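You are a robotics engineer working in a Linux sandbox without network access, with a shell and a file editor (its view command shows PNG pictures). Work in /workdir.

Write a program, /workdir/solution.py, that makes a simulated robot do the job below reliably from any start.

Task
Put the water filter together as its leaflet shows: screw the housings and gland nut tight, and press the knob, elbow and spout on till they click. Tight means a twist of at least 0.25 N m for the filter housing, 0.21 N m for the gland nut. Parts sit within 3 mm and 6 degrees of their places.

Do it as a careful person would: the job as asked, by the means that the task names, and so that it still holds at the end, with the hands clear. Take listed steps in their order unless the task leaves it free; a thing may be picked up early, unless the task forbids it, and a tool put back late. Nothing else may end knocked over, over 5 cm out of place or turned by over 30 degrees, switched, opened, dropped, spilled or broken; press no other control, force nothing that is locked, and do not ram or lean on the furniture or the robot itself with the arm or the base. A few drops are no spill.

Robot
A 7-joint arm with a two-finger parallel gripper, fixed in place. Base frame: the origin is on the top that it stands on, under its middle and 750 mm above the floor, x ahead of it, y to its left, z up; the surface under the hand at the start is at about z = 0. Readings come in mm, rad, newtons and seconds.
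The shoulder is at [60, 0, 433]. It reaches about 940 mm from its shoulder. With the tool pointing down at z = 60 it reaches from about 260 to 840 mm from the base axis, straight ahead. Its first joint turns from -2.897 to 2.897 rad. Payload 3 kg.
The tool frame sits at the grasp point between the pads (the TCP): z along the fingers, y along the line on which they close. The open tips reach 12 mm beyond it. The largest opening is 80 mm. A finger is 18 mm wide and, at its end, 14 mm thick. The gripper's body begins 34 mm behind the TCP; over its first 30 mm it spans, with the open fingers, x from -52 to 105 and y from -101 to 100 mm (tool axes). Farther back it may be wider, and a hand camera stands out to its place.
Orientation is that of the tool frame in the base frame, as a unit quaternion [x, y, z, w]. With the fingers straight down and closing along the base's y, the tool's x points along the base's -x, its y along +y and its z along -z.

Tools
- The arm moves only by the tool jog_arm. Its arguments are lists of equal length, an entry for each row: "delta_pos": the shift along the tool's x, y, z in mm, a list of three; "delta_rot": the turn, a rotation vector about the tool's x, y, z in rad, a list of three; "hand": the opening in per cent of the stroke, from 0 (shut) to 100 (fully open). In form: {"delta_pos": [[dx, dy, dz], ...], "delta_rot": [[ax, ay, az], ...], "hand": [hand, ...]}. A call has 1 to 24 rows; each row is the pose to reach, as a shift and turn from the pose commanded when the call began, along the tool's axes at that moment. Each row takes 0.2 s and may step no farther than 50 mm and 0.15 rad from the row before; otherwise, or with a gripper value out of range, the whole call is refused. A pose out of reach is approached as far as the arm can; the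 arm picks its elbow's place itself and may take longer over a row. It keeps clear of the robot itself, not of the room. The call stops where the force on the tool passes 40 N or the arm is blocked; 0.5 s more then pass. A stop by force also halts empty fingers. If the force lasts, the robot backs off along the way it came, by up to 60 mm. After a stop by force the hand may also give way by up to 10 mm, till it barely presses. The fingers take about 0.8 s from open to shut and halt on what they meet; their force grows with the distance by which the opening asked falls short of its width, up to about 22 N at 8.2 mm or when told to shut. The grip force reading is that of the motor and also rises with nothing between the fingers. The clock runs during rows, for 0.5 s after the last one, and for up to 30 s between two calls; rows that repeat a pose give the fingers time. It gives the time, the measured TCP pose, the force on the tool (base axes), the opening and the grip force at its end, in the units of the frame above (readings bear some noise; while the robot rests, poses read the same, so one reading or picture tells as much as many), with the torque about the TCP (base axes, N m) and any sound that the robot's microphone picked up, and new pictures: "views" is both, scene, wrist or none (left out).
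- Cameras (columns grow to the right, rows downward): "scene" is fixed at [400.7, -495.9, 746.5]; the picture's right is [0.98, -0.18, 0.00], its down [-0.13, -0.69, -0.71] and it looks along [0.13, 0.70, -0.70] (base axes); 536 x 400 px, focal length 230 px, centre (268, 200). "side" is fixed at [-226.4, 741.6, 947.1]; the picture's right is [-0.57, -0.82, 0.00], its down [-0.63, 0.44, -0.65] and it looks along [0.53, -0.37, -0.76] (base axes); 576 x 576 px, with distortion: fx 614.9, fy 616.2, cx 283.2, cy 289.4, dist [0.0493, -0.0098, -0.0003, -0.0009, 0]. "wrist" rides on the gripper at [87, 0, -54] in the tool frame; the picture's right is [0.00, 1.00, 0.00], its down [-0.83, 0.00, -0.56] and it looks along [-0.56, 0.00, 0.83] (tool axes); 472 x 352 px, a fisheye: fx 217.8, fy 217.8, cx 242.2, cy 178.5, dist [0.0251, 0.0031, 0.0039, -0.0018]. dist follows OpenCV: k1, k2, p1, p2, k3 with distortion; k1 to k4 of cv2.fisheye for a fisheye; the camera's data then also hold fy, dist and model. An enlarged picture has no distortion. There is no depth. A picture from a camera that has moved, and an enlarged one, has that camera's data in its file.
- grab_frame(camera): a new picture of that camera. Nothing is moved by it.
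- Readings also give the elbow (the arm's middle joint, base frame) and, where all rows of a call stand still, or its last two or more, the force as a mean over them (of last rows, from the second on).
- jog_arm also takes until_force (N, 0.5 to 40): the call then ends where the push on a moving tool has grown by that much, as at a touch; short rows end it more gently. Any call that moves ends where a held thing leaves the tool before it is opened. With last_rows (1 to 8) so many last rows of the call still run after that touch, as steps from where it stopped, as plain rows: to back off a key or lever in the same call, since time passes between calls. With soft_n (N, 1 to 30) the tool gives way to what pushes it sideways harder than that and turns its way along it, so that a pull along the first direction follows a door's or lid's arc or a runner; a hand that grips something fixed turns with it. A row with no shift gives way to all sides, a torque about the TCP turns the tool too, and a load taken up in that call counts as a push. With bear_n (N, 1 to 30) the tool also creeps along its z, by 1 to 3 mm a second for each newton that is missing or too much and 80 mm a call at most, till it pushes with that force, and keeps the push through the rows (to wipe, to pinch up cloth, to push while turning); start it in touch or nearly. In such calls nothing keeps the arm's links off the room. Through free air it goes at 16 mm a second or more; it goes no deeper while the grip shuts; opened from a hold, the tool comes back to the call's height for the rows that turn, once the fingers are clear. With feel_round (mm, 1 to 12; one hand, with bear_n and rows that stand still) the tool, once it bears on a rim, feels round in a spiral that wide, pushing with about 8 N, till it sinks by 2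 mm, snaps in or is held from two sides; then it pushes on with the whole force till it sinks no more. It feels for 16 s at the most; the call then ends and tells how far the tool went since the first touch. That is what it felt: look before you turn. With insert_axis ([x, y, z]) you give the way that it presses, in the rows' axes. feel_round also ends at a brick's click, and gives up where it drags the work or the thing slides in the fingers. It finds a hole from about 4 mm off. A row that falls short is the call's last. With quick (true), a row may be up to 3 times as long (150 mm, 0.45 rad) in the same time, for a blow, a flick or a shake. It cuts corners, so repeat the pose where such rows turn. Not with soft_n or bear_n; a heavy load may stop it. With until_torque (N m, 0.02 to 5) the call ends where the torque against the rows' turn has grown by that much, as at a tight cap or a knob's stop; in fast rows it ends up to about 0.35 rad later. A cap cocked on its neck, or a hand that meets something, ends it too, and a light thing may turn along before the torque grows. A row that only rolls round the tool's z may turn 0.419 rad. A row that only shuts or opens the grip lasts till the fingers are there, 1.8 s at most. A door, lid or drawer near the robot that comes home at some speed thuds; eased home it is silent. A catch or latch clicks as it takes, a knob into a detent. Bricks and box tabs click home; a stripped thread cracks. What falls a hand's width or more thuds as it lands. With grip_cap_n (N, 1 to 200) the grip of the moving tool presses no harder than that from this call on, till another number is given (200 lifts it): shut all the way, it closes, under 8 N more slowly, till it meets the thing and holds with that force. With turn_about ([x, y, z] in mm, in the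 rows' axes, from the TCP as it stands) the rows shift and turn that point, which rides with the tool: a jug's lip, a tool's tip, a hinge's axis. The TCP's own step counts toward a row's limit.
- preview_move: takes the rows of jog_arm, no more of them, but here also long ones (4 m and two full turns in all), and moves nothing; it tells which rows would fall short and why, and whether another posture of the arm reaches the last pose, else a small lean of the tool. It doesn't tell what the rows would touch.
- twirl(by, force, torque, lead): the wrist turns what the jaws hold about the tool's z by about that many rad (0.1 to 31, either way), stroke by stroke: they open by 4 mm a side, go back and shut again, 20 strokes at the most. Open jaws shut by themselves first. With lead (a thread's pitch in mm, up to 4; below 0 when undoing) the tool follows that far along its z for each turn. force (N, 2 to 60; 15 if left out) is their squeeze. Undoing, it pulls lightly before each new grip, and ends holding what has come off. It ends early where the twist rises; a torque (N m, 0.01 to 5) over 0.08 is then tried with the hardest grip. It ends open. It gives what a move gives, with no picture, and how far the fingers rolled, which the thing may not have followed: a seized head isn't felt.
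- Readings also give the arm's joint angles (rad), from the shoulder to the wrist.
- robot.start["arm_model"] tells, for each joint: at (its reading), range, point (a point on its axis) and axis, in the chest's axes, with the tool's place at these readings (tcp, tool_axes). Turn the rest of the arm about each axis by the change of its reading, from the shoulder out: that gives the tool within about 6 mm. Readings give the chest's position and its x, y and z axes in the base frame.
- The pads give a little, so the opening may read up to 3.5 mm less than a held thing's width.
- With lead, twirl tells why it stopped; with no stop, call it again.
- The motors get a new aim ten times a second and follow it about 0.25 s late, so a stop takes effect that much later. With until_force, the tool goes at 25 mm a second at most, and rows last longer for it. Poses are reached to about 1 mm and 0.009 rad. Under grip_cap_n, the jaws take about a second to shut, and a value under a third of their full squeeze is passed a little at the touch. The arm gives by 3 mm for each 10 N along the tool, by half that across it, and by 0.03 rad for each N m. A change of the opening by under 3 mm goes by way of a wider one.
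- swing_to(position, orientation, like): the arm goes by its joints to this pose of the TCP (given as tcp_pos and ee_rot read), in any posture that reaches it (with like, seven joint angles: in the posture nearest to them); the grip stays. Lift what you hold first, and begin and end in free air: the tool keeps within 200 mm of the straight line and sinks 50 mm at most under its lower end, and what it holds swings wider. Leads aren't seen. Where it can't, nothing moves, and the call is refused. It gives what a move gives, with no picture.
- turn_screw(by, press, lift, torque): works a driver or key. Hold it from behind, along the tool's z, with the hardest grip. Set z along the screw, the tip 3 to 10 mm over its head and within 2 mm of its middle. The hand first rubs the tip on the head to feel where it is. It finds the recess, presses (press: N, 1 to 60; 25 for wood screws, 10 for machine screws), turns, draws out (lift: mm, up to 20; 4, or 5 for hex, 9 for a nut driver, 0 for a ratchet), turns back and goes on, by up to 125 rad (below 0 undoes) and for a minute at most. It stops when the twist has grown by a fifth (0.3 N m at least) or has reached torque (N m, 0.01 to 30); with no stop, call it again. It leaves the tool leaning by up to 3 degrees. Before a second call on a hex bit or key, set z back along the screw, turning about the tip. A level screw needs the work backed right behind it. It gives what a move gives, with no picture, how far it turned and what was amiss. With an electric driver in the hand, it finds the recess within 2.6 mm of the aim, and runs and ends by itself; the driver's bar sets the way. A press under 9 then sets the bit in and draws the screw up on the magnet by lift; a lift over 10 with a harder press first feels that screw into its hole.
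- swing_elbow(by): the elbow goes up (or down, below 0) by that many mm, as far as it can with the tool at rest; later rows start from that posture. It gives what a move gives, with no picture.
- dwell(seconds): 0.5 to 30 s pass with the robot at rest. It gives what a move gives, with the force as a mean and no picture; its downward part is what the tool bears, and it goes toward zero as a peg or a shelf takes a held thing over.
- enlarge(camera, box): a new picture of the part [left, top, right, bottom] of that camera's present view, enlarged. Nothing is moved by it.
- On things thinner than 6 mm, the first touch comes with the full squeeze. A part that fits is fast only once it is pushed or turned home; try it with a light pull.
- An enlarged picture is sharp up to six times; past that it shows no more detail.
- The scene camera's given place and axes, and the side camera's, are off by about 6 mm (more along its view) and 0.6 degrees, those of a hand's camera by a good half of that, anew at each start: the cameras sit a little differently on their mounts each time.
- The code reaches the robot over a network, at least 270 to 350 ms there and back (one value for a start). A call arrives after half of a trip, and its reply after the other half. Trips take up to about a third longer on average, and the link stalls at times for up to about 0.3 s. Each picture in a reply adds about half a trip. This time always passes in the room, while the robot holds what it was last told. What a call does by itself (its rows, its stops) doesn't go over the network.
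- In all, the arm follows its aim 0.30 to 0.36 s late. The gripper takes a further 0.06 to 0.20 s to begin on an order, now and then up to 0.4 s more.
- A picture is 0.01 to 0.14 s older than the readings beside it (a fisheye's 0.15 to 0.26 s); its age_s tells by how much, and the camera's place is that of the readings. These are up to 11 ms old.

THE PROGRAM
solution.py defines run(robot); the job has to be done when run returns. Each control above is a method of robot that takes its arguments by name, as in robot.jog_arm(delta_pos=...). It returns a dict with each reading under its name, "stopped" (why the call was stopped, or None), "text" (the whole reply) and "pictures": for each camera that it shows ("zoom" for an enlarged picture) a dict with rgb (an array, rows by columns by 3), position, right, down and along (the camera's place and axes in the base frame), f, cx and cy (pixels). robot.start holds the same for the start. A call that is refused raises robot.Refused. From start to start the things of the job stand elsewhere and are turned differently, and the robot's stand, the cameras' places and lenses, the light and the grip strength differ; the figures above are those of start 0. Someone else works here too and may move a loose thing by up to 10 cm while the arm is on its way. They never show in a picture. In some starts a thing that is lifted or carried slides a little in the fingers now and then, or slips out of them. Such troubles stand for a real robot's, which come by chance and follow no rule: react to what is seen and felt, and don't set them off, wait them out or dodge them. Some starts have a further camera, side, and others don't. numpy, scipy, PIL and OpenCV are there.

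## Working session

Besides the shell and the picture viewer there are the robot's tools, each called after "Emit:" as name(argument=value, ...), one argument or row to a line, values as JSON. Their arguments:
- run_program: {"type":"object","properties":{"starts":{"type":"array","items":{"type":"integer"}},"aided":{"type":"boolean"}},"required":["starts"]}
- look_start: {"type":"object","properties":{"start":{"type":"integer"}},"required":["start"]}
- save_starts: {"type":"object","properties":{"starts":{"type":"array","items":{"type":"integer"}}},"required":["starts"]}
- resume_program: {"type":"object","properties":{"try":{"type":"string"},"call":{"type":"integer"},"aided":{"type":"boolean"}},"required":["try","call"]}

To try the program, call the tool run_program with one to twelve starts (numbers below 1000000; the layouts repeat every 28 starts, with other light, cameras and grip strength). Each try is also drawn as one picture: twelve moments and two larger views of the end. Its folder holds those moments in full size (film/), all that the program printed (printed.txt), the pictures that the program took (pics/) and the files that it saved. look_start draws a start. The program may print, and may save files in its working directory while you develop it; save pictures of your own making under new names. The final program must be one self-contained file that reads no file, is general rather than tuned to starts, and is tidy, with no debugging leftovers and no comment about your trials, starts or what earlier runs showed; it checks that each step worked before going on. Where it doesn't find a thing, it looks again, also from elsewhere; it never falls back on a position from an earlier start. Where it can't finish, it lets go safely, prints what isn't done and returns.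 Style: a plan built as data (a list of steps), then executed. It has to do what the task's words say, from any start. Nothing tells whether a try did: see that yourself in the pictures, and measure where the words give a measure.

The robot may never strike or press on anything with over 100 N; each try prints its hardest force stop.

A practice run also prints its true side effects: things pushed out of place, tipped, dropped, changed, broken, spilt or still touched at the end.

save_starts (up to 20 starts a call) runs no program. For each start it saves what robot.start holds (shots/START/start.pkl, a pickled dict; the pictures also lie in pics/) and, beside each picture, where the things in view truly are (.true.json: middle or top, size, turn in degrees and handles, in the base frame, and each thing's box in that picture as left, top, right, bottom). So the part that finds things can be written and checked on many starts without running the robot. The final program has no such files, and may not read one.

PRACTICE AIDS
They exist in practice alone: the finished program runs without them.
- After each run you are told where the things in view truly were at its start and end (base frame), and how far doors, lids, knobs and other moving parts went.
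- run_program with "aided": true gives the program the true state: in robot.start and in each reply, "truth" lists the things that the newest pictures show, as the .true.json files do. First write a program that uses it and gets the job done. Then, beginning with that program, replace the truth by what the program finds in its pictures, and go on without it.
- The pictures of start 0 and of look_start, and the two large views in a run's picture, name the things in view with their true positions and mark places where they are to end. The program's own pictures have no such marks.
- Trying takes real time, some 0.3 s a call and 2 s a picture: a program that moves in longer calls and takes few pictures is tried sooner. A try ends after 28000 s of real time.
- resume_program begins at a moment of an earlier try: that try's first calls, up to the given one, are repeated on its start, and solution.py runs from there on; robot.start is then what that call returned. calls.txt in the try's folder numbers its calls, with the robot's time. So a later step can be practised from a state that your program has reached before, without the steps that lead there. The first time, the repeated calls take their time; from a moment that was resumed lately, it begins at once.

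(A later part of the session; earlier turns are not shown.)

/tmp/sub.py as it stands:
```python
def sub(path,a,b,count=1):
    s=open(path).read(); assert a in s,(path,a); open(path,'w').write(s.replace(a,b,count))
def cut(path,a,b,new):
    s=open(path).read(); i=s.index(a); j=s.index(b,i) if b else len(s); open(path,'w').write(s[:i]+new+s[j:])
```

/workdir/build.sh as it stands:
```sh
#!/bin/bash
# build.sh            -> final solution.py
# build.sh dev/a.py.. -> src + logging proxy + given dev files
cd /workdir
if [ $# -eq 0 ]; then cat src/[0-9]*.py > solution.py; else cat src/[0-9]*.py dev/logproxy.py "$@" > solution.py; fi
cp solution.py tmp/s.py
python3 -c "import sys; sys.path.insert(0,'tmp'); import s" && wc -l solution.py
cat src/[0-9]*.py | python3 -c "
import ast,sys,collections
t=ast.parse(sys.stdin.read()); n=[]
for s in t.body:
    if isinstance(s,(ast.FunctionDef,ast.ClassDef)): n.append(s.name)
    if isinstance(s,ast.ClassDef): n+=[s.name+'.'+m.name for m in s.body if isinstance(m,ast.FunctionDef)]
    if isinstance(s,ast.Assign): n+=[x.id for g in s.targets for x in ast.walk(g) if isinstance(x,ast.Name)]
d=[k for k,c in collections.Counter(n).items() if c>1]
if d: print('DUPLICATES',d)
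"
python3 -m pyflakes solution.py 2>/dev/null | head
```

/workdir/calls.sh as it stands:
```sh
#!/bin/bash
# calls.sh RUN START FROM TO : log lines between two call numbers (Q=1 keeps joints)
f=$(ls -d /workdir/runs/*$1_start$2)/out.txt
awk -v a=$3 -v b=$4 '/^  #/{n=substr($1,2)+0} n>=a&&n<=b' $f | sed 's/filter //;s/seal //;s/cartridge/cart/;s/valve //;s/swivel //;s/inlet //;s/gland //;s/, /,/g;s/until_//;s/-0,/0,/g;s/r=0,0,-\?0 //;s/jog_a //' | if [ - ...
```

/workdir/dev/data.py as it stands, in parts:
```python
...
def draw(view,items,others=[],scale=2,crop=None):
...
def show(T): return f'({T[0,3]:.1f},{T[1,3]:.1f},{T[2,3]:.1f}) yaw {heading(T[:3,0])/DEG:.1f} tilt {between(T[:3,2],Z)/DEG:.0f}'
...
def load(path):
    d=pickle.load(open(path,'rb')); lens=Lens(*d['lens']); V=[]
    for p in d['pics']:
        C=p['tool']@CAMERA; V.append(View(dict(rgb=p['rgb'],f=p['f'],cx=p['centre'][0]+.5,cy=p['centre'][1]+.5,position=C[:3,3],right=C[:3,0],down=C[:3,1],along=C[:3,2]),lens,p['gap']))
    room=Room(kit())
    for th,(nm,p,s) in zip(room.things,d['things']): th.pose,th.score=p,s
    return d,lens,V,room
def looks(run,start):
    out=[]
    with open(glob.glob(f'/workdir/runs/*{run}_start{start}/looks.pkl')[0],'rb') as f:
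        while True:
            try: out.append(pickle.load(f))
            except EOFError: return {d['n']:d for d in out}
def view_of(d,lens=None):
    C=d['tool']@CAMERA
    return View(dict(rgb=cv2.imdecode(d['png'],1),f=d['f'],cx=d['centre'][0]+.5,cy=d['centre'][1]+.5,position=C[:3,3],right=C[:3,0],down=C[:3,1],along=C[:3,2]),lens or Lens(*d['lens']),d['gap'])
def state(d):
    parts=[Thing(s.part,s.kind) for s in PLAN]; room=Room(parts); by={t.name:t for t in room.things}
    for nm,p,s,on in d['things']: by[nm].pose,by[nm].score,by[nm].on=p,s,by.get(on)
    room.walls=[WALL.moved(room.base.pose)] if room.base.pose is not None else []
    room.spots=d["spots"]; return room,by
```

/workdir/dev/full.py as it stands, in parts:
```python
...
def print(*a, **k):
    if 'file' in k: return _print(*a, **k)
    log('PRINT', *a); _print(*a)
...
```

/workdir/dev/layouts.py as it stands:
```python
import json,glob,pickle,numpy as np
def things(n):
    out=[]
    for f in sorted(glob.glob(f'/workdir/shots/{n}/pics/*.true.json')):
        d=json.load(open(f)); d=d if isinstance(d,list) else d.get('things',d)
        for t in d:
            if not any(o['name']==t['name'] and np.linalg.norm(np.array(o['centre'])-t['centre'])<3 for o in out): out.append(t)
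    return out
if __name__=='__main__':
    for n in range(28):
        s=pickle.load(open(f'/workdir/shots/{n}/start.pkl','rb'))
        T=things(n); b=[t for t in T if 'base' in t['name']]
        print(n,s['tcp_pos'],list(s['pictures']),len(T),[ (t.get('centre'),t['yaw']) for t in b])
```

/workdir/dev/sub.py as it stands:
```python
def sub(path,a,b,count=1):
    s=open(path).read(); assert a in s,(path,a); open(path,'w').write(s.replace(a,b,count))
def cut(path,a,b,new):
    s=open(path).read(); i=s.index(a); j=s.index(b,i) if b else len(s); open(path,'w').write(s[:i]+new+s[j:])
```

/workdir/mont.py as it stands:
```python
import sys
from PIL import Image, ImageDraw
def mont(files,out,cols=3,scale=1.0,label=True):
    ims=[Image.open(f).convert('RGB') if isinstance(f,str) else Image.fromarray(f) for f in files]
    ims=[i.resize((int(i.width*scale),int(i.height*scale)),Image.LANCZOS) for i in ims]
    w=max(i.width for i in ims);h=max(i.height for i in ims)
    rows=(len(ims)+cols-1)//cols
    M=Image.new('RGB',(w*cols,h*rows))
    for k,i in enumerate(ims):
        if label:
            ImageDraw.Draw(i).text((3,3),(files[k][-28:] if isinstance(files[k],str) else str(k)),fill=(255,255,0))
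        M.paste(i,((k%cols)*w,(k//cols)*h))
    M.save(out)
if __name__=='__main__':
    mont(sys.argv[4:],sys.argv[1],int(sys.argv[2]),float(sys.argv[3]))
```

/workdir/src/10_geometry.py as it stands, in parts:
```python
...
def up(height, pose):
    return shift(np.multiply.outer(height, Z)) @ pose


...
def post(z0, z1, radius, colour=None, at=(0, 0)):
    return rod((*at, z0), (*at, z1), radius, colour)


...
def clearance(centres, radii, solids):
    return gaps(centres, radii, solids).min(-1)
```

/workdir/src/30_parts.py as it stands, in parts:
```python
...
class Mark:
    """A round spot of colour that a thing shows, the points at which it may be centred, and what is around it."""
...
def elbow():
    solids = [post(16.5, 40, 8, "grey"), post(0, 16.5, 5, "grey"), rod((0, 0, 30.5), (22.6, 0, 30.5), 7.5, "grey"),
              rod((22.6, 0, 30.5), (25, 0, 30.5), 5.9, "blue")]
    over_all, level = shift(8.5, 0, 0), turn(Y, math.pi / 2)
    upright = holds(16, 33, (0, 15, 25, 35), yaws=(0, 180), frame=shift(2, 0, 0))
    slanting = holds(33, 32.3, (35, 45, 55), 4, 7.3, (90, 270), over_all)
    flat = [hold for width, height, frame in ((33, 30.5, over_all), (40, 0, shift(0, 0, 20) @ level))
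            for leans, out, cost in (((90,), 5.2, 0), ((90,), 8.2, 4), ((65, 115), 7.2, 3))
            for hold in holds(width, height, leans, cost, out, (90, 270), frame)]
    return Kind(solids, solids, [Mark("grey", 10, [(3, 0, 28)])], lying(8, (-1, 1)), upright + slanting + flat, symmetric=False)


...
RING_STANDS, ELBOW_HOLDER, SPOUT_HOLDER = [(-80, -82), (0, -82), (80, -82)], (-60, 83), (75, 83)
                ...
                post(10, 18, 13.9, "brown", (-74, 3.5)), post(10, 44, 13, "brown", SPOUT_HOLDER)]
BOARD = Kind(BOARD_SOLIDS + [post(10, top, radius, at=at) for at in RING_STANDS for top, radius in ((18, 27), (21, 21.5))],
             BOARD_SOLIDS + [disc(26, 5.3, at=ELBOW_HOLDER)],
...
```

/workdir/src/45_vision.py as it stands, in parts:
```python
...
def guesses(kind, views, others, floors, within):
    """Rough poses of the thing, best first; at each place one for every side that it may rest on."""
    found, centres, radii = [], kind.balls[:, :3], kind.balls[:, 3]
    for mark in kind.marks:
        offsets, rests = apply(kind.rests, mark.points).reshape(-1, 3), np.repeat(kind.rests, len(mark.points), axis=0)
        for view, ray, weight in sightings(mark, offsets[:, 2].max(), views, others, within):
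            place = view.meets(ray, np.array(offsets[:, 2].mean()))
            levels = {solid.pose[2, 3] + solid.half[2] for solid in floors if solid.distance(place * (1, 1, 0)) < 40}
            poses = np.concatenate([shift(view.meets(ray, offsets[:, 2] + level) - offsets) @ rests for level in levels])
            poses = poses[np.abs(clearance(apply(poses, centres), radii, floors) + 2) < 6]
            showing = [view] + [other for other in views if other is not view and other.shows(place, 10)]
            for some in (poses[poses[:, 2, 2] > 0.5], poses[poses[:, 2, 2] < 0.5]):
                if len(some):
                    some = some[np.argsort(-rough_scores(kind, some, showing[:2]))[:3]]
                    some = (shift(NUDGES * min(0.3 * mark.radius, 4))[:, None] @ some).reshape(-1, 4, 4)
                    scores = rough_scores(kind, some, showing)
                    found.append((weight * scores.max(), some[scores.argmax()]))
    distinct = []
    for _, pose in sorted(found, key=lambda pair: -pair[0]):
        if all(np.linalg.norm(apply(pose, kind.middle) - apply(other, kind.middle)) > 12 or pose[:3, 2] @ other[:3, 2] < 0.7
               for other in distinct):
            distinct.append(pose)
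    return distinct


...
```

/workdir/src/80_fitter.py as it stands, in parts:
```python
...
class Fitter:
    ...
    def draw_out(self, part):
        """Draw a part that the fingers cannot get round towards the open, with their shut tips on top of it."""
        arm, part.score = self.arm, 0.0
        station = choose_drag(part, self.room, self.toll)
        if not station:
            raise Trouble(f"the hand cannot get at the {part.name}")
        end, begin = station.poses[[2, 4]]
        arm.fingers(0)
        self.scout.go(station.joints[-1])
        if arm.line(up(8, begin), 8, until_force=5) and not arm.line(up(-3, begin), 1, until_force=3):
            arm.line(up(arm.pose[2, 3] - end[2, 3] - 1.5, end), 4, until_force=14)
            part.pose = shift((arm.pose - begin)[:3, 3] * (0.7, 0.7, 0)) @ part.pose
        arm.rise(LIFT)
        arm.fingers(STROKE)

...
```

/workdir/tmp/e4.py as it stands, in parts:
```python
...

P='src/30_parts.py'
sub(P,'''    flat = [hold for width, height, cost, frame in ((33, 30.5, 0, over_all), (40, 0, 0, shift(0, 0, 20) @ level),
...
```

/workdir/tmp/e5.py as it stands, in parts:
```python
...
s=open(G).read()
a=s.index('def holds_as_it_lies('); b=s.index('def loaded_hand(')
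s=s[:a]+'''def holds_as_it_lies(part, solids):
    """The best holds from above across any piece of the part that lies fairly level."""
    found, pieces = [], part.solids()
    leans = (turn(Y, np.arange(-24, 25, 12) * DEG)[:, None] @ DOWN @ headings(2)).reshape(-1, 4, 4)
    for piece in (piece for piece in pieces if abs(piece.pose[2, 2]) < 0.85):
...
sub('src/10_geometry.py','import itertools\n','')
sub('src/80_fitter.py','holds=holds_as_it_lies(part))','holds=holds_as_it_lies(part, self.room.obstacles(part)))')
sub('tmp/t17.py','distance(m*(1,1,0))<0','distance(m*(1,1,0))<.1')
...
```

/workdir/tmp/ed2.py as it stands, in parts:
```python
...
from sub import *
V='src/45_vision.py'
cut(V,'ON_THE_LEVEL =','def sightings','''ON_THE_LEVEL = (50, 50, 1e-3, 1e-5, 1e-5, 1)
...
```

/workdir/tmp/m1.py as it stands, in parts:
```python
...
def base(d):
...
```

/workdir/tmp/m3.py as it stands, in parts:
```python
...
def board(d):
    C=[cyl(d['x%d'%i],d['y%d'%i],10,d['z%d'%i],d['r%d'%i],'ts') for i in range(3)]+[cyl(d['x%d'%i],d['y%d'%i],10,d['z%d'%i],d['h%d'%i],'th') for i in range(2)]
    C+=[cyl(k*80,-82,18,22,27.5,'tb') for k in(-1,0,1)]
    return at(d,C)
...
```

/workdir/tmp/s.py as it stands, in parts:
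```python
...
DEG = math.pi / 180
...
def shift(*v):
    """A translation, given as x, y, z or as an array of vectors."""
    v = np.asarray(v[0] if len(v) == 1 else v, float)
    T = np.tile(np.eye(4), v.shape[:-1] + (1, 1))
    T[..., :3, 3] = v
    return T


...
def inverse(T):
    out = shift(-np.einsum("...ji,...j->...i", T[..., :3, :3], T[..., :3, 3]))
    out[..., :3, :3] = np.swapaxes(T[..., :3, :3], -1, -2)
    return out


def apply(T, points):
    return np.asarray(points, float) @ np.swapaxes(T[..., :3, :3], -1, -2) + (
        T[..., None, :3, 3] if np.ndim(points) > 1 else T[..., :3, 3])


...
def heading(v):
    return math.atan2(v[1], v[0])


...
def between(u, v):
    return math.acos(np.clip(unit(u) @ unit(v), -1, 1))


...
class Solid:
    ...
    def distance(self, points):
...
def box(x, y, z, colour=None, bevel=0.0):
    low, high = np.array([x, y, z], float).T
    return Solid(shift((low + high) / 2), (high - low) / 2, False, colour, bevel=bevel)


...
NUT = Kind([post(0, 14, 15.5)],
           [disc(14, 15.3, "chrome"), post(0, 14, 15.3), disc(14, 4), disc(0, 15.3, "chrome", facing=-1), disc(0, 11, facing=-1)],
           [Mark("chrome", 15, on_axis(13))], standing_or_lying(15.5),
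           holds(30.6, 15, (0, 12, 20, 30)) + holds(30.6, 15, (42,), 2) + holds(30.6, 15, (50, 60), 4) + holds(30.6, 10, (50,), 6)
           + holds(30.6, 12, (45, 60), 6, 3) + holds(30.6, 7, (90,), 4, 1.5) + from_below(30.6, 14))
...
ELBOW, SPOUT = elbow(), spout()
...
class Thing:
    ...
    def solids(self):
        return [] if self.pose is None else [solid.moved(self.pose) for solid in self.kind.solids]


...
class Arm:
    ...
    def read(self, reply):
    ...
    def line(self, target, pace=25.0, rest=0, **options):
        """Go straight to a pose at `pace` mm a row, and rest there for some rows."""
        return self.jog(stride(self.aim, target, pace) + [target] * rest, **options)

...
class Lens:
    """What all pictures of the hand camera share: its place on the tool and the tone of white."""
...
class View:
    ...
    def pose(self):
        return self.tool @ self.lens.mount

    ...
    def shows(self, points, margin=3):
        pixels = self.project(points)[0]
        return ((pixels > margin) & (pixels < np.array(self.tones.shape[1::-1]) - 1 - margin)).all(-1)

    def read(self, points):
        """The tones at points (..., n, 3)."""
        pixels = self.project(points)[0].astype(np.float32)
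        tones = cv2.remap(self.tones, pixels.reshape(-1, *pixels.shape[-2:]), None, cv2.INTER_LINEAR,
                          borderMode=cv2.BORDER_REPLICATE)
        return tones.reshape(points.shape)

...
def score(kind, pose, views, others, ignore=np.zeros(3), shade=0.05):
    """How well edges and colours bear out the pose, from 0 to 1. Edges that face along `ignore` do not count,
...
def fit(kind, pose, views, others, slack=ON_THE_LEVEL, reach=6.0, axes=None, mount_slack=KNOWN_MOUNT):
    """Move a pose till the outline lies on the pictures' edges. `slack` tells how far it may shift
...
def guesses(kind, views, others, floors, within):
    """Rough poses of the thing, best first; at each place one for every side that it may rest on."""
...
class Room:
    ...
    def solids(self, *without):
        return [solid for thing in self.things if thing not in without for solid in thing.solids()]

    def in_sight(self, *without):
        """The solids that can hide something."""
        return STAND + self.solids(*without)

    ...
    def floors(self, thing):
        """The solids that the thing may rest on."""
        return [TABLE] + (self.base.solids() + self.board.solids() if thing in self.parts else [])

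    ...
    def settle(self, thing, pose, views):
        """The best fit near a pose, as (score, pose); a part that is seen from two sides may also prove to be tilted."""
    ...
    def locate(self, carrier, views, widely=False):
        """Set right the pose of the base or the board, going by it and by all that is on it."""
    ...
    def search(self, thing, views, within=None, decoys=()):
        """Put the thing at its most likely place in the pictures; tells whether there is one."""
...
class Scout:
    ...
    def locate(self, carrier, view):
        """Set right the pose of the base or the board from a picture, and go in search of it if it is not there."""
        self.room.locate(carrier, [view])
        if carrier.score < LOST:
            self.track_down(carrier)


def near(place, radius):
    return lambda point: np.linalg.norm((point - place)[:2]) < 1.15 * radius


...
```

```bash
cd /workdir && Q=1 W=330 ./calls.sh 047 39 384 392; echo; W=300 ./calls.sh 047 39 61 67; echo;  W=330 ./calls.sh 047 42 232 238; echo; W=330 ./calls.sh 047 44 528 536
```

```text
  #384 n=1 d=0,0,0 h=0.0 grip_cap_n=200 > t1118 p 81.7,-596.1,37.9 F -0.2,0.8,0.3 M 0.01,-0.01,-0.01 g 6.2 q -1.26,0.89,-0.25,1.94,-0.31,0.28,1.67  
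GRIP spindle True gap 6.2 of 7 force 23.2
  #385 n=6 d=-6.8,0,-24.1 h=0.0 force=12 > t1121 p 81.9,-593.7,62.7 F -0.1,0.3,0.6 M 0,0.02,0.01 g 6.2 q -1.25,0.82,-0.26,1.99,-0.3,0.31,1.66  
  #386 n=4 d=-13.8,0,-48 h=0.0 > t1123 p 80.1,-595.2,111.1 F 0.5,-0.9,-0.3 M 0,0.02,-0.01 g 6.2 q -1.27,0.7,-0.24,2.04,-0.33,0.38,1.65  
  #387 n=24 d=129.3,-117.3,-107 r=-0.481,-0.371,-2.657 h=0.0 > t1128 p 186.4,-433.4,180.1 F -0.4,-0.3,0.5 M 0.02,-0.02,-0.02 g 6.2 q -1.34,0.33,-0.2,2.51,-1.5,-0.18,0.04  
  #388 n=15 d=51.1,247.2,-31.8 r=-0.528,-0.318,-1.249 h=0.0 > t1131 p 189.6,-336.6,191.7 F -0.3,-0.2,-0.7 M -0.03,0.04,0.02 g 6.2 q -2.66,0.31,1.08,2.85,-1.06,0.03,-1.24  ["out of reach,approached as far as the arm can: row 7 (row 7: the arm would meet the robot's body; short by 4.0 mm and 0.017 rad)"]
  #389 n=24 d=221.4,-124.7,58.8 r=0.521,0.41,2.401 h=0.0 > t1137 p 108.1,-578.4,144.6 F -0.2,0.9,-0.4 M 0,0,0.03 g 6.0 q -2.19,0.73,0.71,2.1,-1.5,0.65,1.49  
  #390 n=8 d=-9.2,-15.8,40.5 r=0.149,0.14,0.918 h=0.0 > t1140 p 80.3,-593.9,113.5 F 0.2,-0.2,-1.2 M 0.03,0.02,0 g 6.0 q -1.92,0.74,0.41,1.97,-1.04,0.63,2.07  
PRINT spindle: the valve spindle could not be carried to its place
  #391 n=24 d=-16.5,-232.2,8.9 r=-0.483,-0.001,-1.677 h=0.0 > t1149 p -14,-381.4,108.1 F 0.3,0.4,-0.7 M -0.02,0.02,0.02 g 6.0 q -2.35,0.59,0.3,2.34,-2.46,-0.13,1.4  
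  #392 n=5 d=11.4,-0.1,39.4 r=0.001,0,0 h=0.0 force=5 > t1152 p -16.2,-382.5,68.5 F -1.3,0.3,-0.6 M -0.04,-0.02,-0.02 g 6.0 q -2.41,0.72,0.35,2.3,-2.48,-0.04,1.36  
SIGHT #393 spindle foot moved [0. 0. 0.] turned [0. 0. 0.] err [0.2,-0.3,-0.4] tilt 0 (before err [0.2,-0.3,-0.4] tilt 0) base moved [0. 0.] goal (-14.9,-384.1,10.0 y-60 t0.0)

  #61 n=3 d=-1.1,0,13.9 r=0,0.004,0 h=0.0 force=5 > t127 p 336.1,-38.2,92 F 0.7,0,-0.7 M -0.01,-0.02,-0.01 g 53.4  
LOCA #62 base  s0.42 by [ 0.1 -0.4] 0.30 riders 
SIGHT #62 ring 1 foot moved [0. 0. 0.] turned [0. 0. 0.] err [0.2,-0.3,-0.8] tilt 1 (before err [0.2,-0.3,-0.8] tilt 1) base moved [ 0.1 -0.4] goal (335.8,-39.3,36.0 y95 t0.0)
  #63 n=2 d=-0.1,0.2,7 r=0,0,-0.005 h=0.0 > t130 p 335.8,-38.9,84.7 F -0.4,-0.5,0.7 M 0,0.03,0 g 53.4  
  #64 n=17 d=-0.2,0,42 h=0.0 force=4 > t134 p 335.4,-37.7,44.3 F 0.6,-2,2.6 M -0.03,0.1,0 g 53.4  
LOWER ring 1 True calls 2 d [-0.3  0.5 -1.5] err [0.5,-0.8,-0.5] tilt 1
  #65 n=1 d=0,0,0 h=68.0 > t135 p 335.4,-38,44.3 F -0.3,-0.1,0.8 M 0.02,0.03,0.03 g 64.4 row 1: the force on the tool passed its limit at 40 N (the readings are from after the stop); the commanded pose is now the measured one 
  #66 n=7 d=0.4,-0.1,-60 h=68.0 > t138 p 336.7,-38.3,104 F -0.2,0.8,1 M 0.01,-0.02,-0.03 g 67.7  
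LOCA #67 base  s0.64 by [-0.4 -0.2] -0.25 riders 
CONF #67 ring 1 True s1.00 moved 0.3 (335.4,-39.9,32.0 y-135 t0.0) err [-0.6,-1.9,-0.0] tilt 0
STEP ring 2 #67 t138 cpu 34
PREP ring 2 at (-71.9,-345.2,18.0 y-137 t0.0) err [-0.9,-0.2,-0.0] tilt 0 cost 10 lean 0 w55 to base cpu 1

  #232 n=2 d=-3.3,-0.3,6.1 h=0.0 > t567 p 267.8,79,252.2 F -0.7,-0.3,-1.5 M -0.01,0.01,0.01 g 53.7  
  #233 n=24 d=-29.9,0,51.8 h=0.0 force=4 > t573 p 267.4,79,191.6 F 0.7,1.2,0.1 M 0.02,0,0 g 53.7  
  #234 n=17 d=-21.2,0,36.8 h=0.0 force=4 > t578 p 267.6,79.5,151.3 F 0.2,0.6,0.8 M -0.12,-0.01,-0.02 g 53.7 row 17: the force on the tool passed its limit at 40 N (the readings are from after the stop); the commanded pose is now the measured one 
LOWER housing 2 True calls 3 d [ 0.3 -0.6 -0.3] err [1.3,0.4,0.0] tilt 0
  #235 n=1 d=0,0,0 h=67.6 > t580 p 267.6,79.5,151.3 F 0.6,0.4,-0.7 M 0,0.01,0.01 g 67.6  
  #236 n=10 d=53.9,-0.4,-92.7 h=67.6 > t583 p 267.3,80.1,258.5 F 0.7,-0.4,0.5 M 0.02,-0.01,0.02 g 67.6  
LOCA #237 base  s0.57 by [ 0.  -0.7] 0.02 riders [0.7,-0.0,0.0] [1.1,-0.0,0.0] [0.4,-0.0,0.0]
CONF #237 housing 2 True s1.00 moved 0.1 (265.2,77.0,45.3 y-90 t0.0) err [1.2,0.0,0.3] tilt 0
STROKES (0,6,0.8)
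  #238 n=1 d=0,0,0 h=63.6 > t585 p 267.4,80,258.9 F -0.3,0.7,0 M 0.02,-0.03,-0.03 g 63.8  

  #529 n=2 d=-4,0.9,6.2 r=0.006,0,-0.023 h=0.0 > t1406 p 363.3,-52.8,188.3 F 0,-0.6,-0.7 M -0.02,0.01,-0.01 g 9.4  
  #530 n=14 d=-8.5,0,31.4 h=0.0 force=4 > t1408 p 363.7,-52.4,175.6 F 0.6,-0.1,0.5 M 0.02,-0.01,-0.05 g 9.4 row 8: TOUCH 
  #531 n=3 d=0,0,0 h=0.0 bear_n=2.5 feel_round=3 insert_axis=-0.26,0,0.96 > t1419 p 363.7,-50.3,158.8 F 0.4,1.9,1.4 M 0.08,-0.09,0.02 g 9.4 row 3: the force on the tool passed its limit at 40 N (the readings are from after the stop); the commanded pose is now the measured one ['the tool went since the first touch: [-0.2,2.2,-16.
LOWER spout True calls 3 d [-2.6  2.1  1. ] err [-0.5,-0.1,-0.5] tilt 0
  #532 n=1 d=0,0,0 h=0.0 > t1421 p 363.4,-50.3,158.8 F 0.3,-0.4,0.6 M 0.07,-0.07,0.03 g 9.4  
  #533 n=5 d=-1.1,0.1,3.8 h=0.0 force=6 > t1422 p 362.6,-50.6,157.7 F 0.2,0.7,-1.3 M 0,-0.04,0 g 9.4 row 4: TOUCH ['heard: snap']
  #534 n=1 d=0,0,0 h=0.0 > t1424 p 362.7,-50.5,157.7 F 0.7,0,-3.9 M 0.11,-0.21,0.01 g 9.4  
  #535 n=1 d=0,0,0 h=23.0 > t1425 p 362.8,-50.5,158.8 F 0.2,0.1,-0.3 M 0.01,0,-0.01 g 23.4  
  #536 n=7 d=16.7,-1,-57.6 h=23.0 > t1428 p 362.8,-50.6,218.6 F -0.4,-0.2,0 M 0,-0.03,-0.01 g 23.4  
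LOCA #537 base  s0.38 by [ 1.2 -0.2] -1.39 riders [-0.5,-0.9,0.0] [-0.8,-0.6,0.0] [-1.1,-0.2,-0.0]
```

```bash
cd /workdir && cat > tmp/t52.py <<'E'
import sys; sys.path[:0]=['/workdir/dev']
from data import *
L=looks('047',8); ns=[n for n in L if 100<n<=110]; print(ns)
room,by=state(L[110]); el=by['gland nut']; t=[t for t in L[110]['truth'] if 'nut' in t['name']][0]; print(t); P=np.array(t['centre'],float)
lens=Lens(*L[110]['lens']); V=[view_of(L[n],lens) for n in ns[-2:]]
room.locate(room.board,V)
G=[el.pose]+guesses(NUT,V,room.in_sight(el),room.floors(el),near(el.middle,52))
R=[]
for g in G[:8]:
    l=fit(NUT,g,V,room.in_sight(el)); s,p=room.settle(el,g,V); print('  guess',show(g),'level',round(score(NUT,l,V,room.in_sight(el)),2),show(l),'->',round(s,2),show(p)); R.append((s,p))
C=[(score(NUT,p,V,room.in_sight(el)),p) for p in (fit(NUT,shift(P-apply(r,NUT.middle))@r,V,room.in_sight(el)) for r in NUT.rests[1:])]
best=max(C,key=lambda a:a[0]); print(best[0],show(best[1]),heading(best[1][:3,2])/DEG)
bad=max(R,key=lambda a:a[0])
cv2.imwrite('/workdir/tmp/a.png',np.vstack([np.hstack([draw(v,[(NUT,p)],scale=1,crop=130) if k else draw(v,[(NUT,p)],[box((-3000,3000),(-3000,3000),(60,70))],scale=1,crop=130) for k,p in enumerate((best[1],best[1],bad[1]))]) for v in V])[...,::-1])
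E
python3 tmp/t52.py
```

```text
[107, 110]
{'name': 'gland nut', 'centre': [132.0, -342.0, 37.0], 'size': [31.0, 31.0, 14.0], 'yaw': -126.0, 'tilt': 90, 'foot_top_z': [18.0, 55.0]}
  guess (119.7,-346.1,36.5) yaw 99.0 tilt 90 level 0.39 (119.8,-346.8,36.5) yaw -37.0 tilt 90 -> 0.46 (120.9,-345.2,39.1) yaw -127.6 tilt 90
  guess (131.6,-342.2,21.0) yaw 0.0 tilt 0 level 0.31 (132.2,-340.9,21.0) yaw 0.0 tilt 0 -> 0.51 (129.6,-333.8,30.7) yaw 11.3 tilt 54
  guess (151.0,-342.3,33.5) yaw -126.0 tilt 90 level 0.31 (155.7,-338.9,33.5) yaw -105.8 tilt 90 -> 0.36 (155.4,-339.1,36.1) yaw -108.1 tilt 87
  guess (135.6,-335.3,36.5) yaw -36.0 tilt 90 level 0.35 (133.3,-332.1,36.5) yaw -28.3 tilt 90 -> 0.39 (130.2,-330.4,38.1) yaw -27.1 tilt 75
0.48218975900866 (127.0,-337.4,37.0) yaw 53.2 tilt 90 -36.80426333552138
```

View /workdir/tmp/a.png

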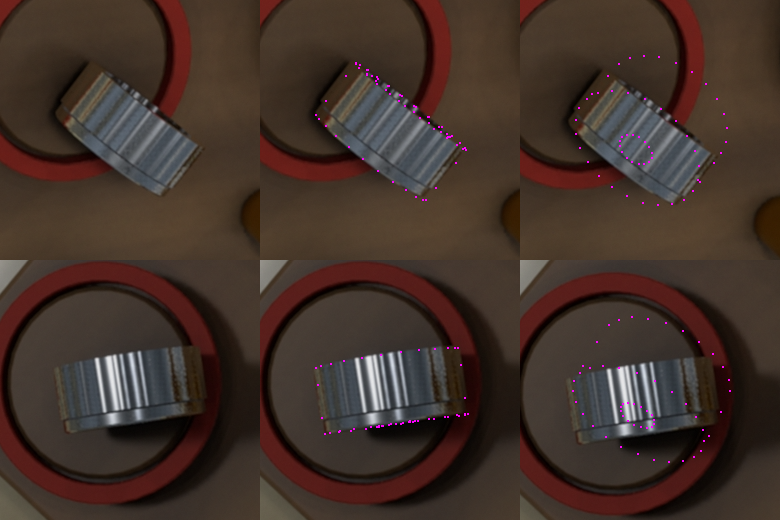

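```bash
cd /workdir && sed -n 19,110p src/25_outline.py; ls runs | grep -E "^04[3-7]" | tr '\n' ' '
```

```text
TABLE_TONE = (0, 0.07, -0.24)


def likeness(tones, bounds):
    """How well tones (..., 3) keep within a colour's bounds (..., 2, 3), from 0 to 1."""
    inside = np.minimum(tones - bounds[..., 0, :], bounds[..., 1, :] - tones) / np.float32((0.3, 0.08, 0.08))
    return np.clip(np.minimum(np.minimum(inside[..., 0], inside[..., 1]), inside[..., 2]) + 0.5, 0, 1)


def may_pass_for(colour, other):
    """Whether a colour is unknown, or has tones in common with another."""
    (low, high), (other_low, other_high) = COLOURS[colour], COLOURS[other]
    return colour is None or (np.maximum(low, other_low) < np.minimum(high, other_high)).all()


def edge_samples(solid):
    """Rows of (point, direction, normals of the two faces, signed radius of a rounded edge), in the solid's frame."""
    def spread(half, pitch):
        count = int(np.clip(2 * half / pitch, 1, 24))
        return ((np.arange(count) + 0.5) / count * 2 - 1) * half

    if not solid.round:
        axes, half = np.eye(3), solid.half - solid.bevel
        return [(axes[i] * t + half * (a * axes[i - 1] + b * axes[i - 2]), axes[i], a * axes[i - 1], b * axes[i - 2], radius)
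                for i in range(3) for a in (-1, 1) for b in (-1, 1) for t in spread(half[i], 16)
                for radius in {-solid.bevel, solid.bevel}]
    radius, _, half = solid.half
    rims = [(radius * n + end * half * Z, np.cross(Z, n), n, end * min(half / 4, 1) * Z, 0)
            for end in ((-1, 1) if half > 0.1 else (1,)) for n in spin(spread(math.pi, min(4 / radius, 0.39))) @ X if solid.rims]
    return rims + [(z * Z, Z, 0 * Z, 0 * Z, side * radius) for z in spread(half, 3 + radius / 5) for side in (-1, 1) if half > 1.5]


class Outline:
    """Samples of the edges that a set of solids can show."""

    def __init__(self, solids):
        self.solids = solids
        rows = [(apply(solid.pose, point), *(solid.pose[:3, :3] @ v for v in vectors), radius,
                 0.45 * np.median(solid.half), solid.half[2] > 0.1, COLOURS[solid.colour], solid.colour is not None)
                for solid in solids for point, *vectors, radius in edge_samples(solid)]
        (self.points, self.directions, self.first, self.second, self.flank,
         self.inset, self.thick, self.bounds, self.coloured) = (np.array(column) for column in zip(*rows))

    def seen_from(self, eye):
        """For eyes (..., 3): the samples, the outward normals square to the line of sight,
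        which samples face the eye, and which of them border on the background."""
        sight = eye[..., None, :] - self.points
        across = sight - (sight * self.directions).sum(-1, keepdims=True) * self.directions
        near = np.minimum(np.abs(self.flank) / np.linalg.norm(across, axis=-1), 1)[..., None]
        aside = np.sign(self.flank)[:, None] * np.sqrt(1 - near ** 2)
        flank = near * unit(across) + aside * np.cross(self.directions, unit(across))
        points = self.points + np.abs(self.flank)[:, None] * flank
        normals = unit(np.cross(self.directions, eye[..., None, :] - points))
        rounded = self.flank != 0
        towards = np.where(rounded[:, None], flank, sight)
        first, second = (towards * self.first).sum(-1) >= 0, (towards * self.second).sum(-1) >= 0
        outward = np.where(rounded[:, None], flank, self.first + self.second)
        normals *= np.sign((normals * outward).sum(-1, keepdims=True))
        facing = np.where(rounded, first & second & (near[..., 0] < 1), second | first & self.thick)
        return points, normals, facing, rounded | (first != second)
043_start29 044_start28 044_start31 044_start32 044_start41 044_start45 044_start46 044_start48 044_start51 044_start53 044_start54 044_start55 044_start57 045_start1 045_start29 045_start57 045_start85 046_start113 046_start141 046_start30 046_start33 046_start34 046_start37 046_start38 046_start40 046_start43 046_start44 046_start47 046_start52 047_start12 047_start141 047_start30 047_start34 047_start38 047_start39 047_start42 047_start44 047_start52 047_start60 047_start79 047_start8 
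```

```bash
cd /workdir && cp tmp/s.py tmp/s_047.py && cp -r src tmp/src_047 && cat > tmp/t53.py <<'E'
# regression of the search: close pairs and surveys, from scratch
import sys,re; sys.path[:0]=['/workdir/dev']
from data import *
tag,k,K=sys.argv[1],int(sys.argv[2]),int(sys.argv[3]); res={}
for d in sorted(glob.glob('/workdir/runs/04[67]_start*'))[k::K]:
    run,start=d.split('/')[-1].split('_start'); L=looks(run,start); ns=sorted(L); seen=set()
    for l in open(d+'/out.txt'):
        m=re.match(r'SRCH #(\d+) (.*) (True|False) .* views (\d+)',l)
        if not m or (m.group(1),m.group(2)) in seen: continue
        n,name,nv=int(m.group(1)),m.group(2),int(m.group(4)); seen.add((m.group(1),name))
        if not any(w in name for w in sys.argv[4].split(',')): continue
        if nv>2:
            last=[a for a in ns if a<=n]; first=n<70
            use=[a for a in ns if a<=n][:20] if first else last[-nv:]
            if first: n=[a for a in ns if a>n][0]
        else: use=[a for a in ns if a<=n][-2:]; n=use[-1]
        if n not in L: n=use[-1]
        room,by=state(L[n]); th=by[name]; lens=Lens(*L[n]['lens']); V=[view_of(L[a],lens) for a in use]
        ts=[t for t in L[n]['truth'] if name.rstrip(' 123') in t['name']]
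        if len(ts)!=1: continue
        P=np.array(ts[0]['centre'],float)
        if sum(v.shows(P,10) for v in V)<2: continue
        if nv==2 and any(s.distance(P)<40 for s in room.board.solids()): room.locate(room.board,V)
        th.pose=None; t0=time.process_time(); ok=room.search(th,V,near(P,120) if nv==2 else None)
        c=apply(th.pose,(8.5,0,20) if th.kind is ELBOW else (32.4,0,76) if th.kind is SPOUT else th.kind.middle) if ok else P+99
        res[run,start,n,name,nv]=(round(float(np.linalg.norm(c-P)),1),round(th.score,2),ts[0]['tilt'],round(between(th.pose[:3,2],Z)/DEG) if ok else None,round(time.process_time()-t0,1))
pickle.dump(res,open(f'/workdir/tmp/reg_{tag}{k}.pkl','wb'))
E
cat > tmp/t54.py <<'E'
import pickle,sys,numpy as np
def ld(t): return {**pickle.load(open(f'/workdir/tmp/reg_{t}0.pkl','rb')),**pickle.load(open(f'/workdir/tmp/reg_{t}1.pkl','rb'))}
A,B=ld(sys.argv[1]),ld(sys.argv[2]); ks=[k for k in A if k in B]
for R in (A,B): print(len(ks),'bad',sum(R[k][0]>4 for k in ks),'cpu',round(sum(R[k][4] for k in ks)))
for k in ks:
    if (A[k][0]>4)!=(B[k][0]>4) or abs(A[k][1]-B[k][1])>0.06 or (B[k][0]>4 and k[4]==2): print(k,A[k],B[k])
E
(time (OMP_NUM_THREADS=1 python3 tmp/t53.py old 0 2 elbow,nut,knob,spindle,cartridge & OMP_NUM_THREADS=1 python3 tmp/t53.py old 1 2 elbow,nut,knob,spindle,cartridge; wait)) 2>&1 | tail -5; python3 tmp/t54.py old old
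```

```text
real	4m45.503s
user	8m52.402s
sys	0m1.207s
383 bad 38 cpu 491
383 bad 38 cpu 491
('046', '113', 149, 'white cartridge', 2) (5.8, 0.6, 90, 90, 2.3) (5.8, 0.6, 90, 90, 2.3)
('046', '30', 495, 'gland nut', 2) (11.0, 0.64, 180, 72, 1.6) (11.0, 0.64, 180, 72, 1.6)
('046', '38', 684, 'inlet elbow', 2) (8.9, 0.51, 3, 50, 0.6) (8.9, 0.51, 3, 50, 0.6)
('046', '47', 691, 'inlet elbow', 2) (171.5, 0.0, 1, None, 0.6) (171.5, 0.0, 1, None, 0.6)
('047', '30', 518, 'inlet elbow', 2) (171.5, 0.0, 90, None, 0.0) (171.5, 0.0, 90, None, 0.0)
('047', '38', 730, 'inlet elbow', 2) (171.5, 0.0, 90, None, 0.0) (171.5, 0.0, 90, None, 0.0)
('047', '38', 757, 'inlet elbow', 2) (171.5, 0.0, 1, None, 0.5) (171.5, 0.0, 1, None, 0.5)
('047', '42', 581, 'inlet elbow', 2) (171.5, 0.0, 90, None, 0.0) (171.5, 0.0, 90, None, 0.0)
('047', '42', 608, 'inlet elbow', 2) (9.9, 0.5, 2, 55, 0.3) (9.9, 0.5, 2, 55, 0.3)
('047', '42', 651, 'inlet elbow', 2) (171.5, 0.0, 90, None, 0.1) (171.5, 0.0, 90, None, 0.1)
('047', '52', 618, 'inlet elbow', 2) (171.5, 0.0, 90, None, 0.0) (171.5, 0.0, 90, None, 0.0)
('047', '52', 645, 'inlet elbow', 2) (171.5, 0.0, 0, None, 0.6) (171.5, 0.0, 0, None, 0.6)
('047', '52', 705, 'inlet elbow', 2) (171.5, 0.0, 0, None, 0.3) (171.5, 0.0, 0, None, 0.3)
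('047', '79', 535, 'inlet elbow', 2) (171.5, 0.0, 90, None, 0.0) (171.5, 0.0, 90, None, 0.0)
('047', '79', 565, 'inlet elbow', 2) (171.5, 0.0, 1, None, 0.3) (171.5, 0.0, 1, None, 0.3)
('047', '79', 591, 'inlet elbow', 2) (171.5, 0.0, 2, None, 0.1) (171.5, 0.0, 2, None, 0.1)
('046', '33', 812, 'inlet elbow', 2) (171.5, 0.0, 0, None, 0.4) (171.5, 0.0, 0, None, 0.4)
('046', '37', 715, 'inlet elbow', 2) (171.5, 0.0, 0, None, 0.1) (171.5, 0.0, 0, None, 0.1)
('046', '40', 576, 'inlet elbow', 2) (171.5, 0.0, 0, None, 0.3) (171.5, 0.0, 0, None, 0.3)
('047', '141', 575, 'inlet elbow', 2) (171.5, 0.0, 90, None, 0.1) (171.5, 0.0, 90, None, 0.1)
('047', '60', 572, 'inlet elbow', 2) (171.5, 0.0, 90, None, 0.3) (171.5, 0.0, 90, None, 0.3)
('047', '60', 600, 'inlet elbow', 2) (171.5, 0.0, 1, None, 0.4) (171.5, 0.0, 1, None, 0.4)
('047', '8', 110, 'gland nut', 2) (4.4, 0.61, 90, 126, 1.6) (4.4, 0.61, 90, 126, 1.6)
('047', '8', 116, 'gland nut', 2) (6.6, 0.48, 90, 111, 3.1) (6.6, 0.48, 90, 111, 3.1)
```

```bash
cd /workdir && cat > tmp/t55.py <<'E'
import sys,re; sys.path[:0]=['/workdir/dev']
from data import *
tot=0
for d in sorted(glob.glob('/workdir/runs/04[3-7]_start*')):
    run,start=d.split('/')[-1].split('_start'); txt=open(d+'/out.txt').read().split('\n'); L=None; n=0; tot+=1
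    for l in txt:
        m=re.match(r'  #(\d+)',l)
        if m: n=int(m.group(1)); last=l
        m=re.match(r'PRINT (.*): the .* slipped',l)
        if m:
            L=L or looks(run,start); a=min([k for k in L if k>n+3],default=max(L)); room,by=state(L[a]); name=m.group(1)
            ts=[t for t in L[a]['truth'] if name.rstrip(' 123') in t['name']]; P=by[name].middle if by[name].pose is not None else np.zeros(3)
            t=min(ts,key=lambda t:np.linalg.norm(P-t['centre']))
            print(run,start,name,'base frame',apply(inverse(room.base.pose),t['centre']).round(),'tilt',t['tilt'],'off',round(np.linalg.norm((P-t['centre'])[:2])))
print(tot)
E
python3 tmp/t55.py
```

```text
044 31 gland nut base frame [143. 181.   7.] tilt 0 off 43
044 45 seal ring 1 base frame [ 69. 135.   2.] tilt 180 off 70Traceback (most recent call last):
  File "/workdir/tmp/t55.py", line 13, in <module>
    t=min(ts,key=lambda t:np.linalg.norm(P-t['centre']))
ValueError: min() iterable argument is empty
```

```bash
cd /workdir && python3 - <<'E'
import sys; sys.path.insert(0,'dev')
from sub import sub
sub('tmp/t55.py',"            t=min(ts,","            if not ts: print(run,start,name,'not in truth'); continue\n            t=min(ts,")
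E
python3 tmp/t55.py
```

```text
044 31 gland nut base frame [143. 181.   7.] tilt 0 off 43
044 45 seal ring 1 base frame [ 69. 135.   2.] tilt 180 off 70
044 45 white cartridge not in truth
044 45 valve spindle base frame [416.  38.  17.] tilt 90 off 53
044 51 seal ring 3 base frame [64. -1. 42.] tilt 18 off 1
045 85 inlet elbow base frame [-207.  189.    8.] tilt 90 off 57
046 113 white cartridge base frame [-172. -139.   17.] tilt 90 off 151
046 141 seal ring 1 base frame [240.  55.  17.] tilt 10 off 102
046 141 inlet elbow base frame [ 241. -319.    8.] tilt 90 off 149
046 30 filter housing 2 base frame [-122.  128.   60.] tilt 0 off 8
046 30 gland nut base frame [ 278. -163.    7.] tilt 180 off 60
046 33 filter housing 3 base frame [-18.  -0.  96.] tilt 0 off 136
046 34 valve spindle base frame [269.  77.  32.] tilt 0 off 42
046 38 swivel spout base frame [226.  -0.  15.] tilt 88 off 95
046 38 swivel spout base frame [-271.   57.    6.] tilt 90 off 2
046 44 black cartridge base frame [-237.  106.   17.] tilt 90 off 70
046 44 valve knob base frame [195.  77.  10.] tilt 180 off 64
046 52 valve spindle base frame [411. -46.  17.] tilt 90 off 43
047 34 white cartridge base frame [-286. -168.   17.] tilt 90 off 62
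047 38 gland nut base frame [213. 126.  13.] tilt 26 off 4
047 42 inlet elbow base frame [-78. 173.   8.] tilt 90 off 66
047 52 seal ring 1 base frame [361. -65.  21.] tilt 3 off 0
047 52 inlet elbow base frame [-241.   31.    8.] tilt 90 off 47
41
```

```bash
cd /workdir && python3 - <<'E'
import sys; sys.path.insert(0,'dev')
from sub import sub
sub('src/30_parts.py','[Mark("grey", 10, [(3, 0, 28)])]','[Mark("grey", 10, [(3, 0, 28), (0, 0, 20), (10, 0, 30)])]')
sub('src/30_parts.py','[post(10, top, radius, at=at) for at in RING_STANDS','[post(10, top, radius, "brown", at) for at in RING_STANDS')
sub('src/45_vision.py',"""            poses = poses[np.abs(clearance(apply(poses, centres), radii, floors) + 2) < 6]
""","""            poses = poses[np.abs(clearance(apply(poses, centres), radii, floors) + 2) < 6]
            poses = poses[clearance(apply(poses, centres), radii, others) > -8]
""")
sub('src/80_fitter.py',"""        if arm.line(up(8, begin), 8, until_force=5) and not arm.line(up(-3, begin), 1, until_force=3):
            arm.line(up(arm.pose[2, 3] - end[2, 3] - 1.5, end), 4, until_force=14)
""","""        if arm.line(up(8, begin), 8, until_force=5) and not arm.line(up(-3, begin), 1, until_force=3):
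            arm.line(up(-1.5, arm.pose))
            arm.line(up(arm.aim[2, 3] - end[2, 3], end), 4, until_force=14)
""")
E
./build.sh; python3 tmp/t51.py; sed -n '/^def clearance/,/^def [a-z]*(.*$/p' src/10_geometry.py; sed -n '/^def gaps/,/^$/p' src/10_geometry.py; grep -n "^STAND" -A4 src/*.py
```

```text
2085 solution.py
(648, 651) spot 0.37 1.0 [438. 145.   8.] False
(648, 651) spot 0.37 1.0 [466. 186.   8.] False
(648, 651) spot 0.38 1.0 [441. 144.   8.] False
  guess (418.5,146.8,8.0) yaw -90.0 tilt 90 True 0.7 (418.4,145.1,8.0) yaw -89.7 tilt 90 True
  guess (307.7,27.9,40.0) yaw 54.0 tilt 90 True 0.15 (306.3,29.3,40.0) yaw 51.0 tilt 90 True
  guess (313.9,181.1,8.0) yaw -90.0 tilt 90 True 0.08 (313.1,179.3,8.0) yaw -86.6 tilt 90 True
 best 0.6959830781392707 (418.4,145.1,8.0) yaw -89.7 tilt 90 True [np.float64(20.572286317591946), np.float64(21.45299778111829)]
(662, 665) spot 0.38 1.0 [464. 190.   8.] True
(662, 665) spot 0.4 1.0 [440. 145.   8.] False
(662, 665) spot 0.29 0.9 [472. 114.   8.] True
(662, 665) spot 0.38 1.0 [465. 188.   8.] True
(662, 665) spot 0.27 0.93 [449. 125.   8.] False
(662, 665) spot 0.39 1.0 [430. 145.   8.] False
(662, 665) spot 0.15 1.0 [405. 117.   8.] False
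  guess (469.0,160.1,8.0) yaw 144.0 tilt 90 True 0.4 (467.2,162.5,19.4) yaw 146.5 tilt 94 True
  guess (452.1,116.8,8.0) yaw -162.0 tilt 90 True 0.4 (447.6,121.6,5.9) yaw 177.7 tilt 62 True
  guess (454.8,153.0,8.0) yaw -18.0 tilt 90 False 0.38 (453.7,153.6,8.0) yaw -12.5 tilt 90 False
  guess (301.7,240.5,8.0) yaw 0.0 tilt 90 True 0.07 (299.8,242.6,8.0) yaw -4.7 tilt 90 True
  guess (423.0,146.1,8.0) yaw -54.0 tilt 90 True 0.14 (423.8,146.0,8.0) yaw -57.7 tilt 90 True
  guess (336.1,243.0,8.0) yaw -36.0 tilt 90 True 0.08 (334.7,242.1,8.0) yaw -32.9 tilt 90 True
 best 0.6689158061283956 (417.0,145.3,8.0) yaw -88.4 tilt 90 True [np.float64(21.737963205477044), np.float64(22.66782920037874)]
(665, 668) spot 0.38 1.0 [465. 188.   8.] True
(665, 668) spot 0.27 0.93 [449. 125.   8.] False
(665, 668) spot 0.39 1.0 [430. 145.   8.] False
(665, 668) spot 0.15 1.0 [405. 117.   8.] False
(665, 668) spot 0.27 0.9 [465. 189.   8.] True
(665, 668) spot 0.41 1.0 [439. 145.   8.] False
  guess (416.5,145.3,8.0) yaw -90.0 tilt 90 True 0.64 (417.1,146.1,7.1) yaw -88.5 tilt 83 True
  guess (452.1,116.8,8.0) yaw -162.0 tilt 90 True 0.38 (448.9,120.9,15.1) yaw -164.4 tilt 100 True
  guess (468.1,122.3,8.0) yaw 72.0 tilt 90 True 0.39 (469.9,123.5,19.5) yaw 72.2 tilt 100 True
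  guess (423.0,146.1,8.0) yaw -54.0 tilt 90 True 0.1 (418.5,146.2,8.0) yaw -53.6 tilt 90 True
  guess (432.2,-8.5,8.0) yaw 180.0 tilt 90 True 0.05 (434.5,-9.7,8.0) yaw 174.3 tilt 90 True
 best 0.6371961477850548 (417.1,146.1,7.2) yaw -88.5 tilt 83 True [np.float64(21.913040605050504), np.float64(22.76265274254043)]
def clearance(centres, radii, solids):
    return gaps(centres, radii, solids).min(-1)
def gaps(centres, radii, solids, enough=50.0):
    """The gaps (n, solids) between sets of spheres (n, k, 3) and the solids, counted up to `enough`."""
    found = np.full((len(centres), len(solids) + 1), enough)
    middle = centres.mean(1)
    spread = (np.linalg.norm(centres - middle[:, None], axis=-1) + radii).max(-1) + enough
    for k, solid in enumerate(solids):
        near = solid.distance(middle) < spread
        if near.any():
            found[near, k] = np.minimum((solid.distance(centres[near]) - radii).min(-1), enough)
    return found

src/20_kinematics.py:13:STAND = [box((-200, 146), (-136, 211), (70, 100)), post(0, 70, 95), post(100, 1300, 30, at=(-160, 168)),
src/20_kinematics.py-14-         post(100, 200, 72, at=(60, 0)), box((-95, 60), (-70, 70), (100, 185)), post(200, 433, 60, at=(60, 0))]
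src/20_kinematics.py-15-ROUND_PLATE = box((-207, 153), (-143, 218), (63, 107))      # where the controller lets no finger go
src/20_kinematics.py-16-KEEP_OFF = 25.0       # the room that the controller keeps between the hand and the robot's own column
src/20_kinematics.py-17-
--
src/70_grips.py:19:STANDS = {ELBOW: Seat("board", shift(*ELBOW_HOLDER, 10), 0, 16, 16), SPOUT: Seat("board", shift(*SPOUT_HOLDER, 10), 0, 34, 34)}
src/70_grips.py-20-ON_THE_TABLE = Seat("", np.eye(4))
src/70_grips.py-21-
src/70_grips.py-22-
src/70_grips.py-23-@dataclass
```

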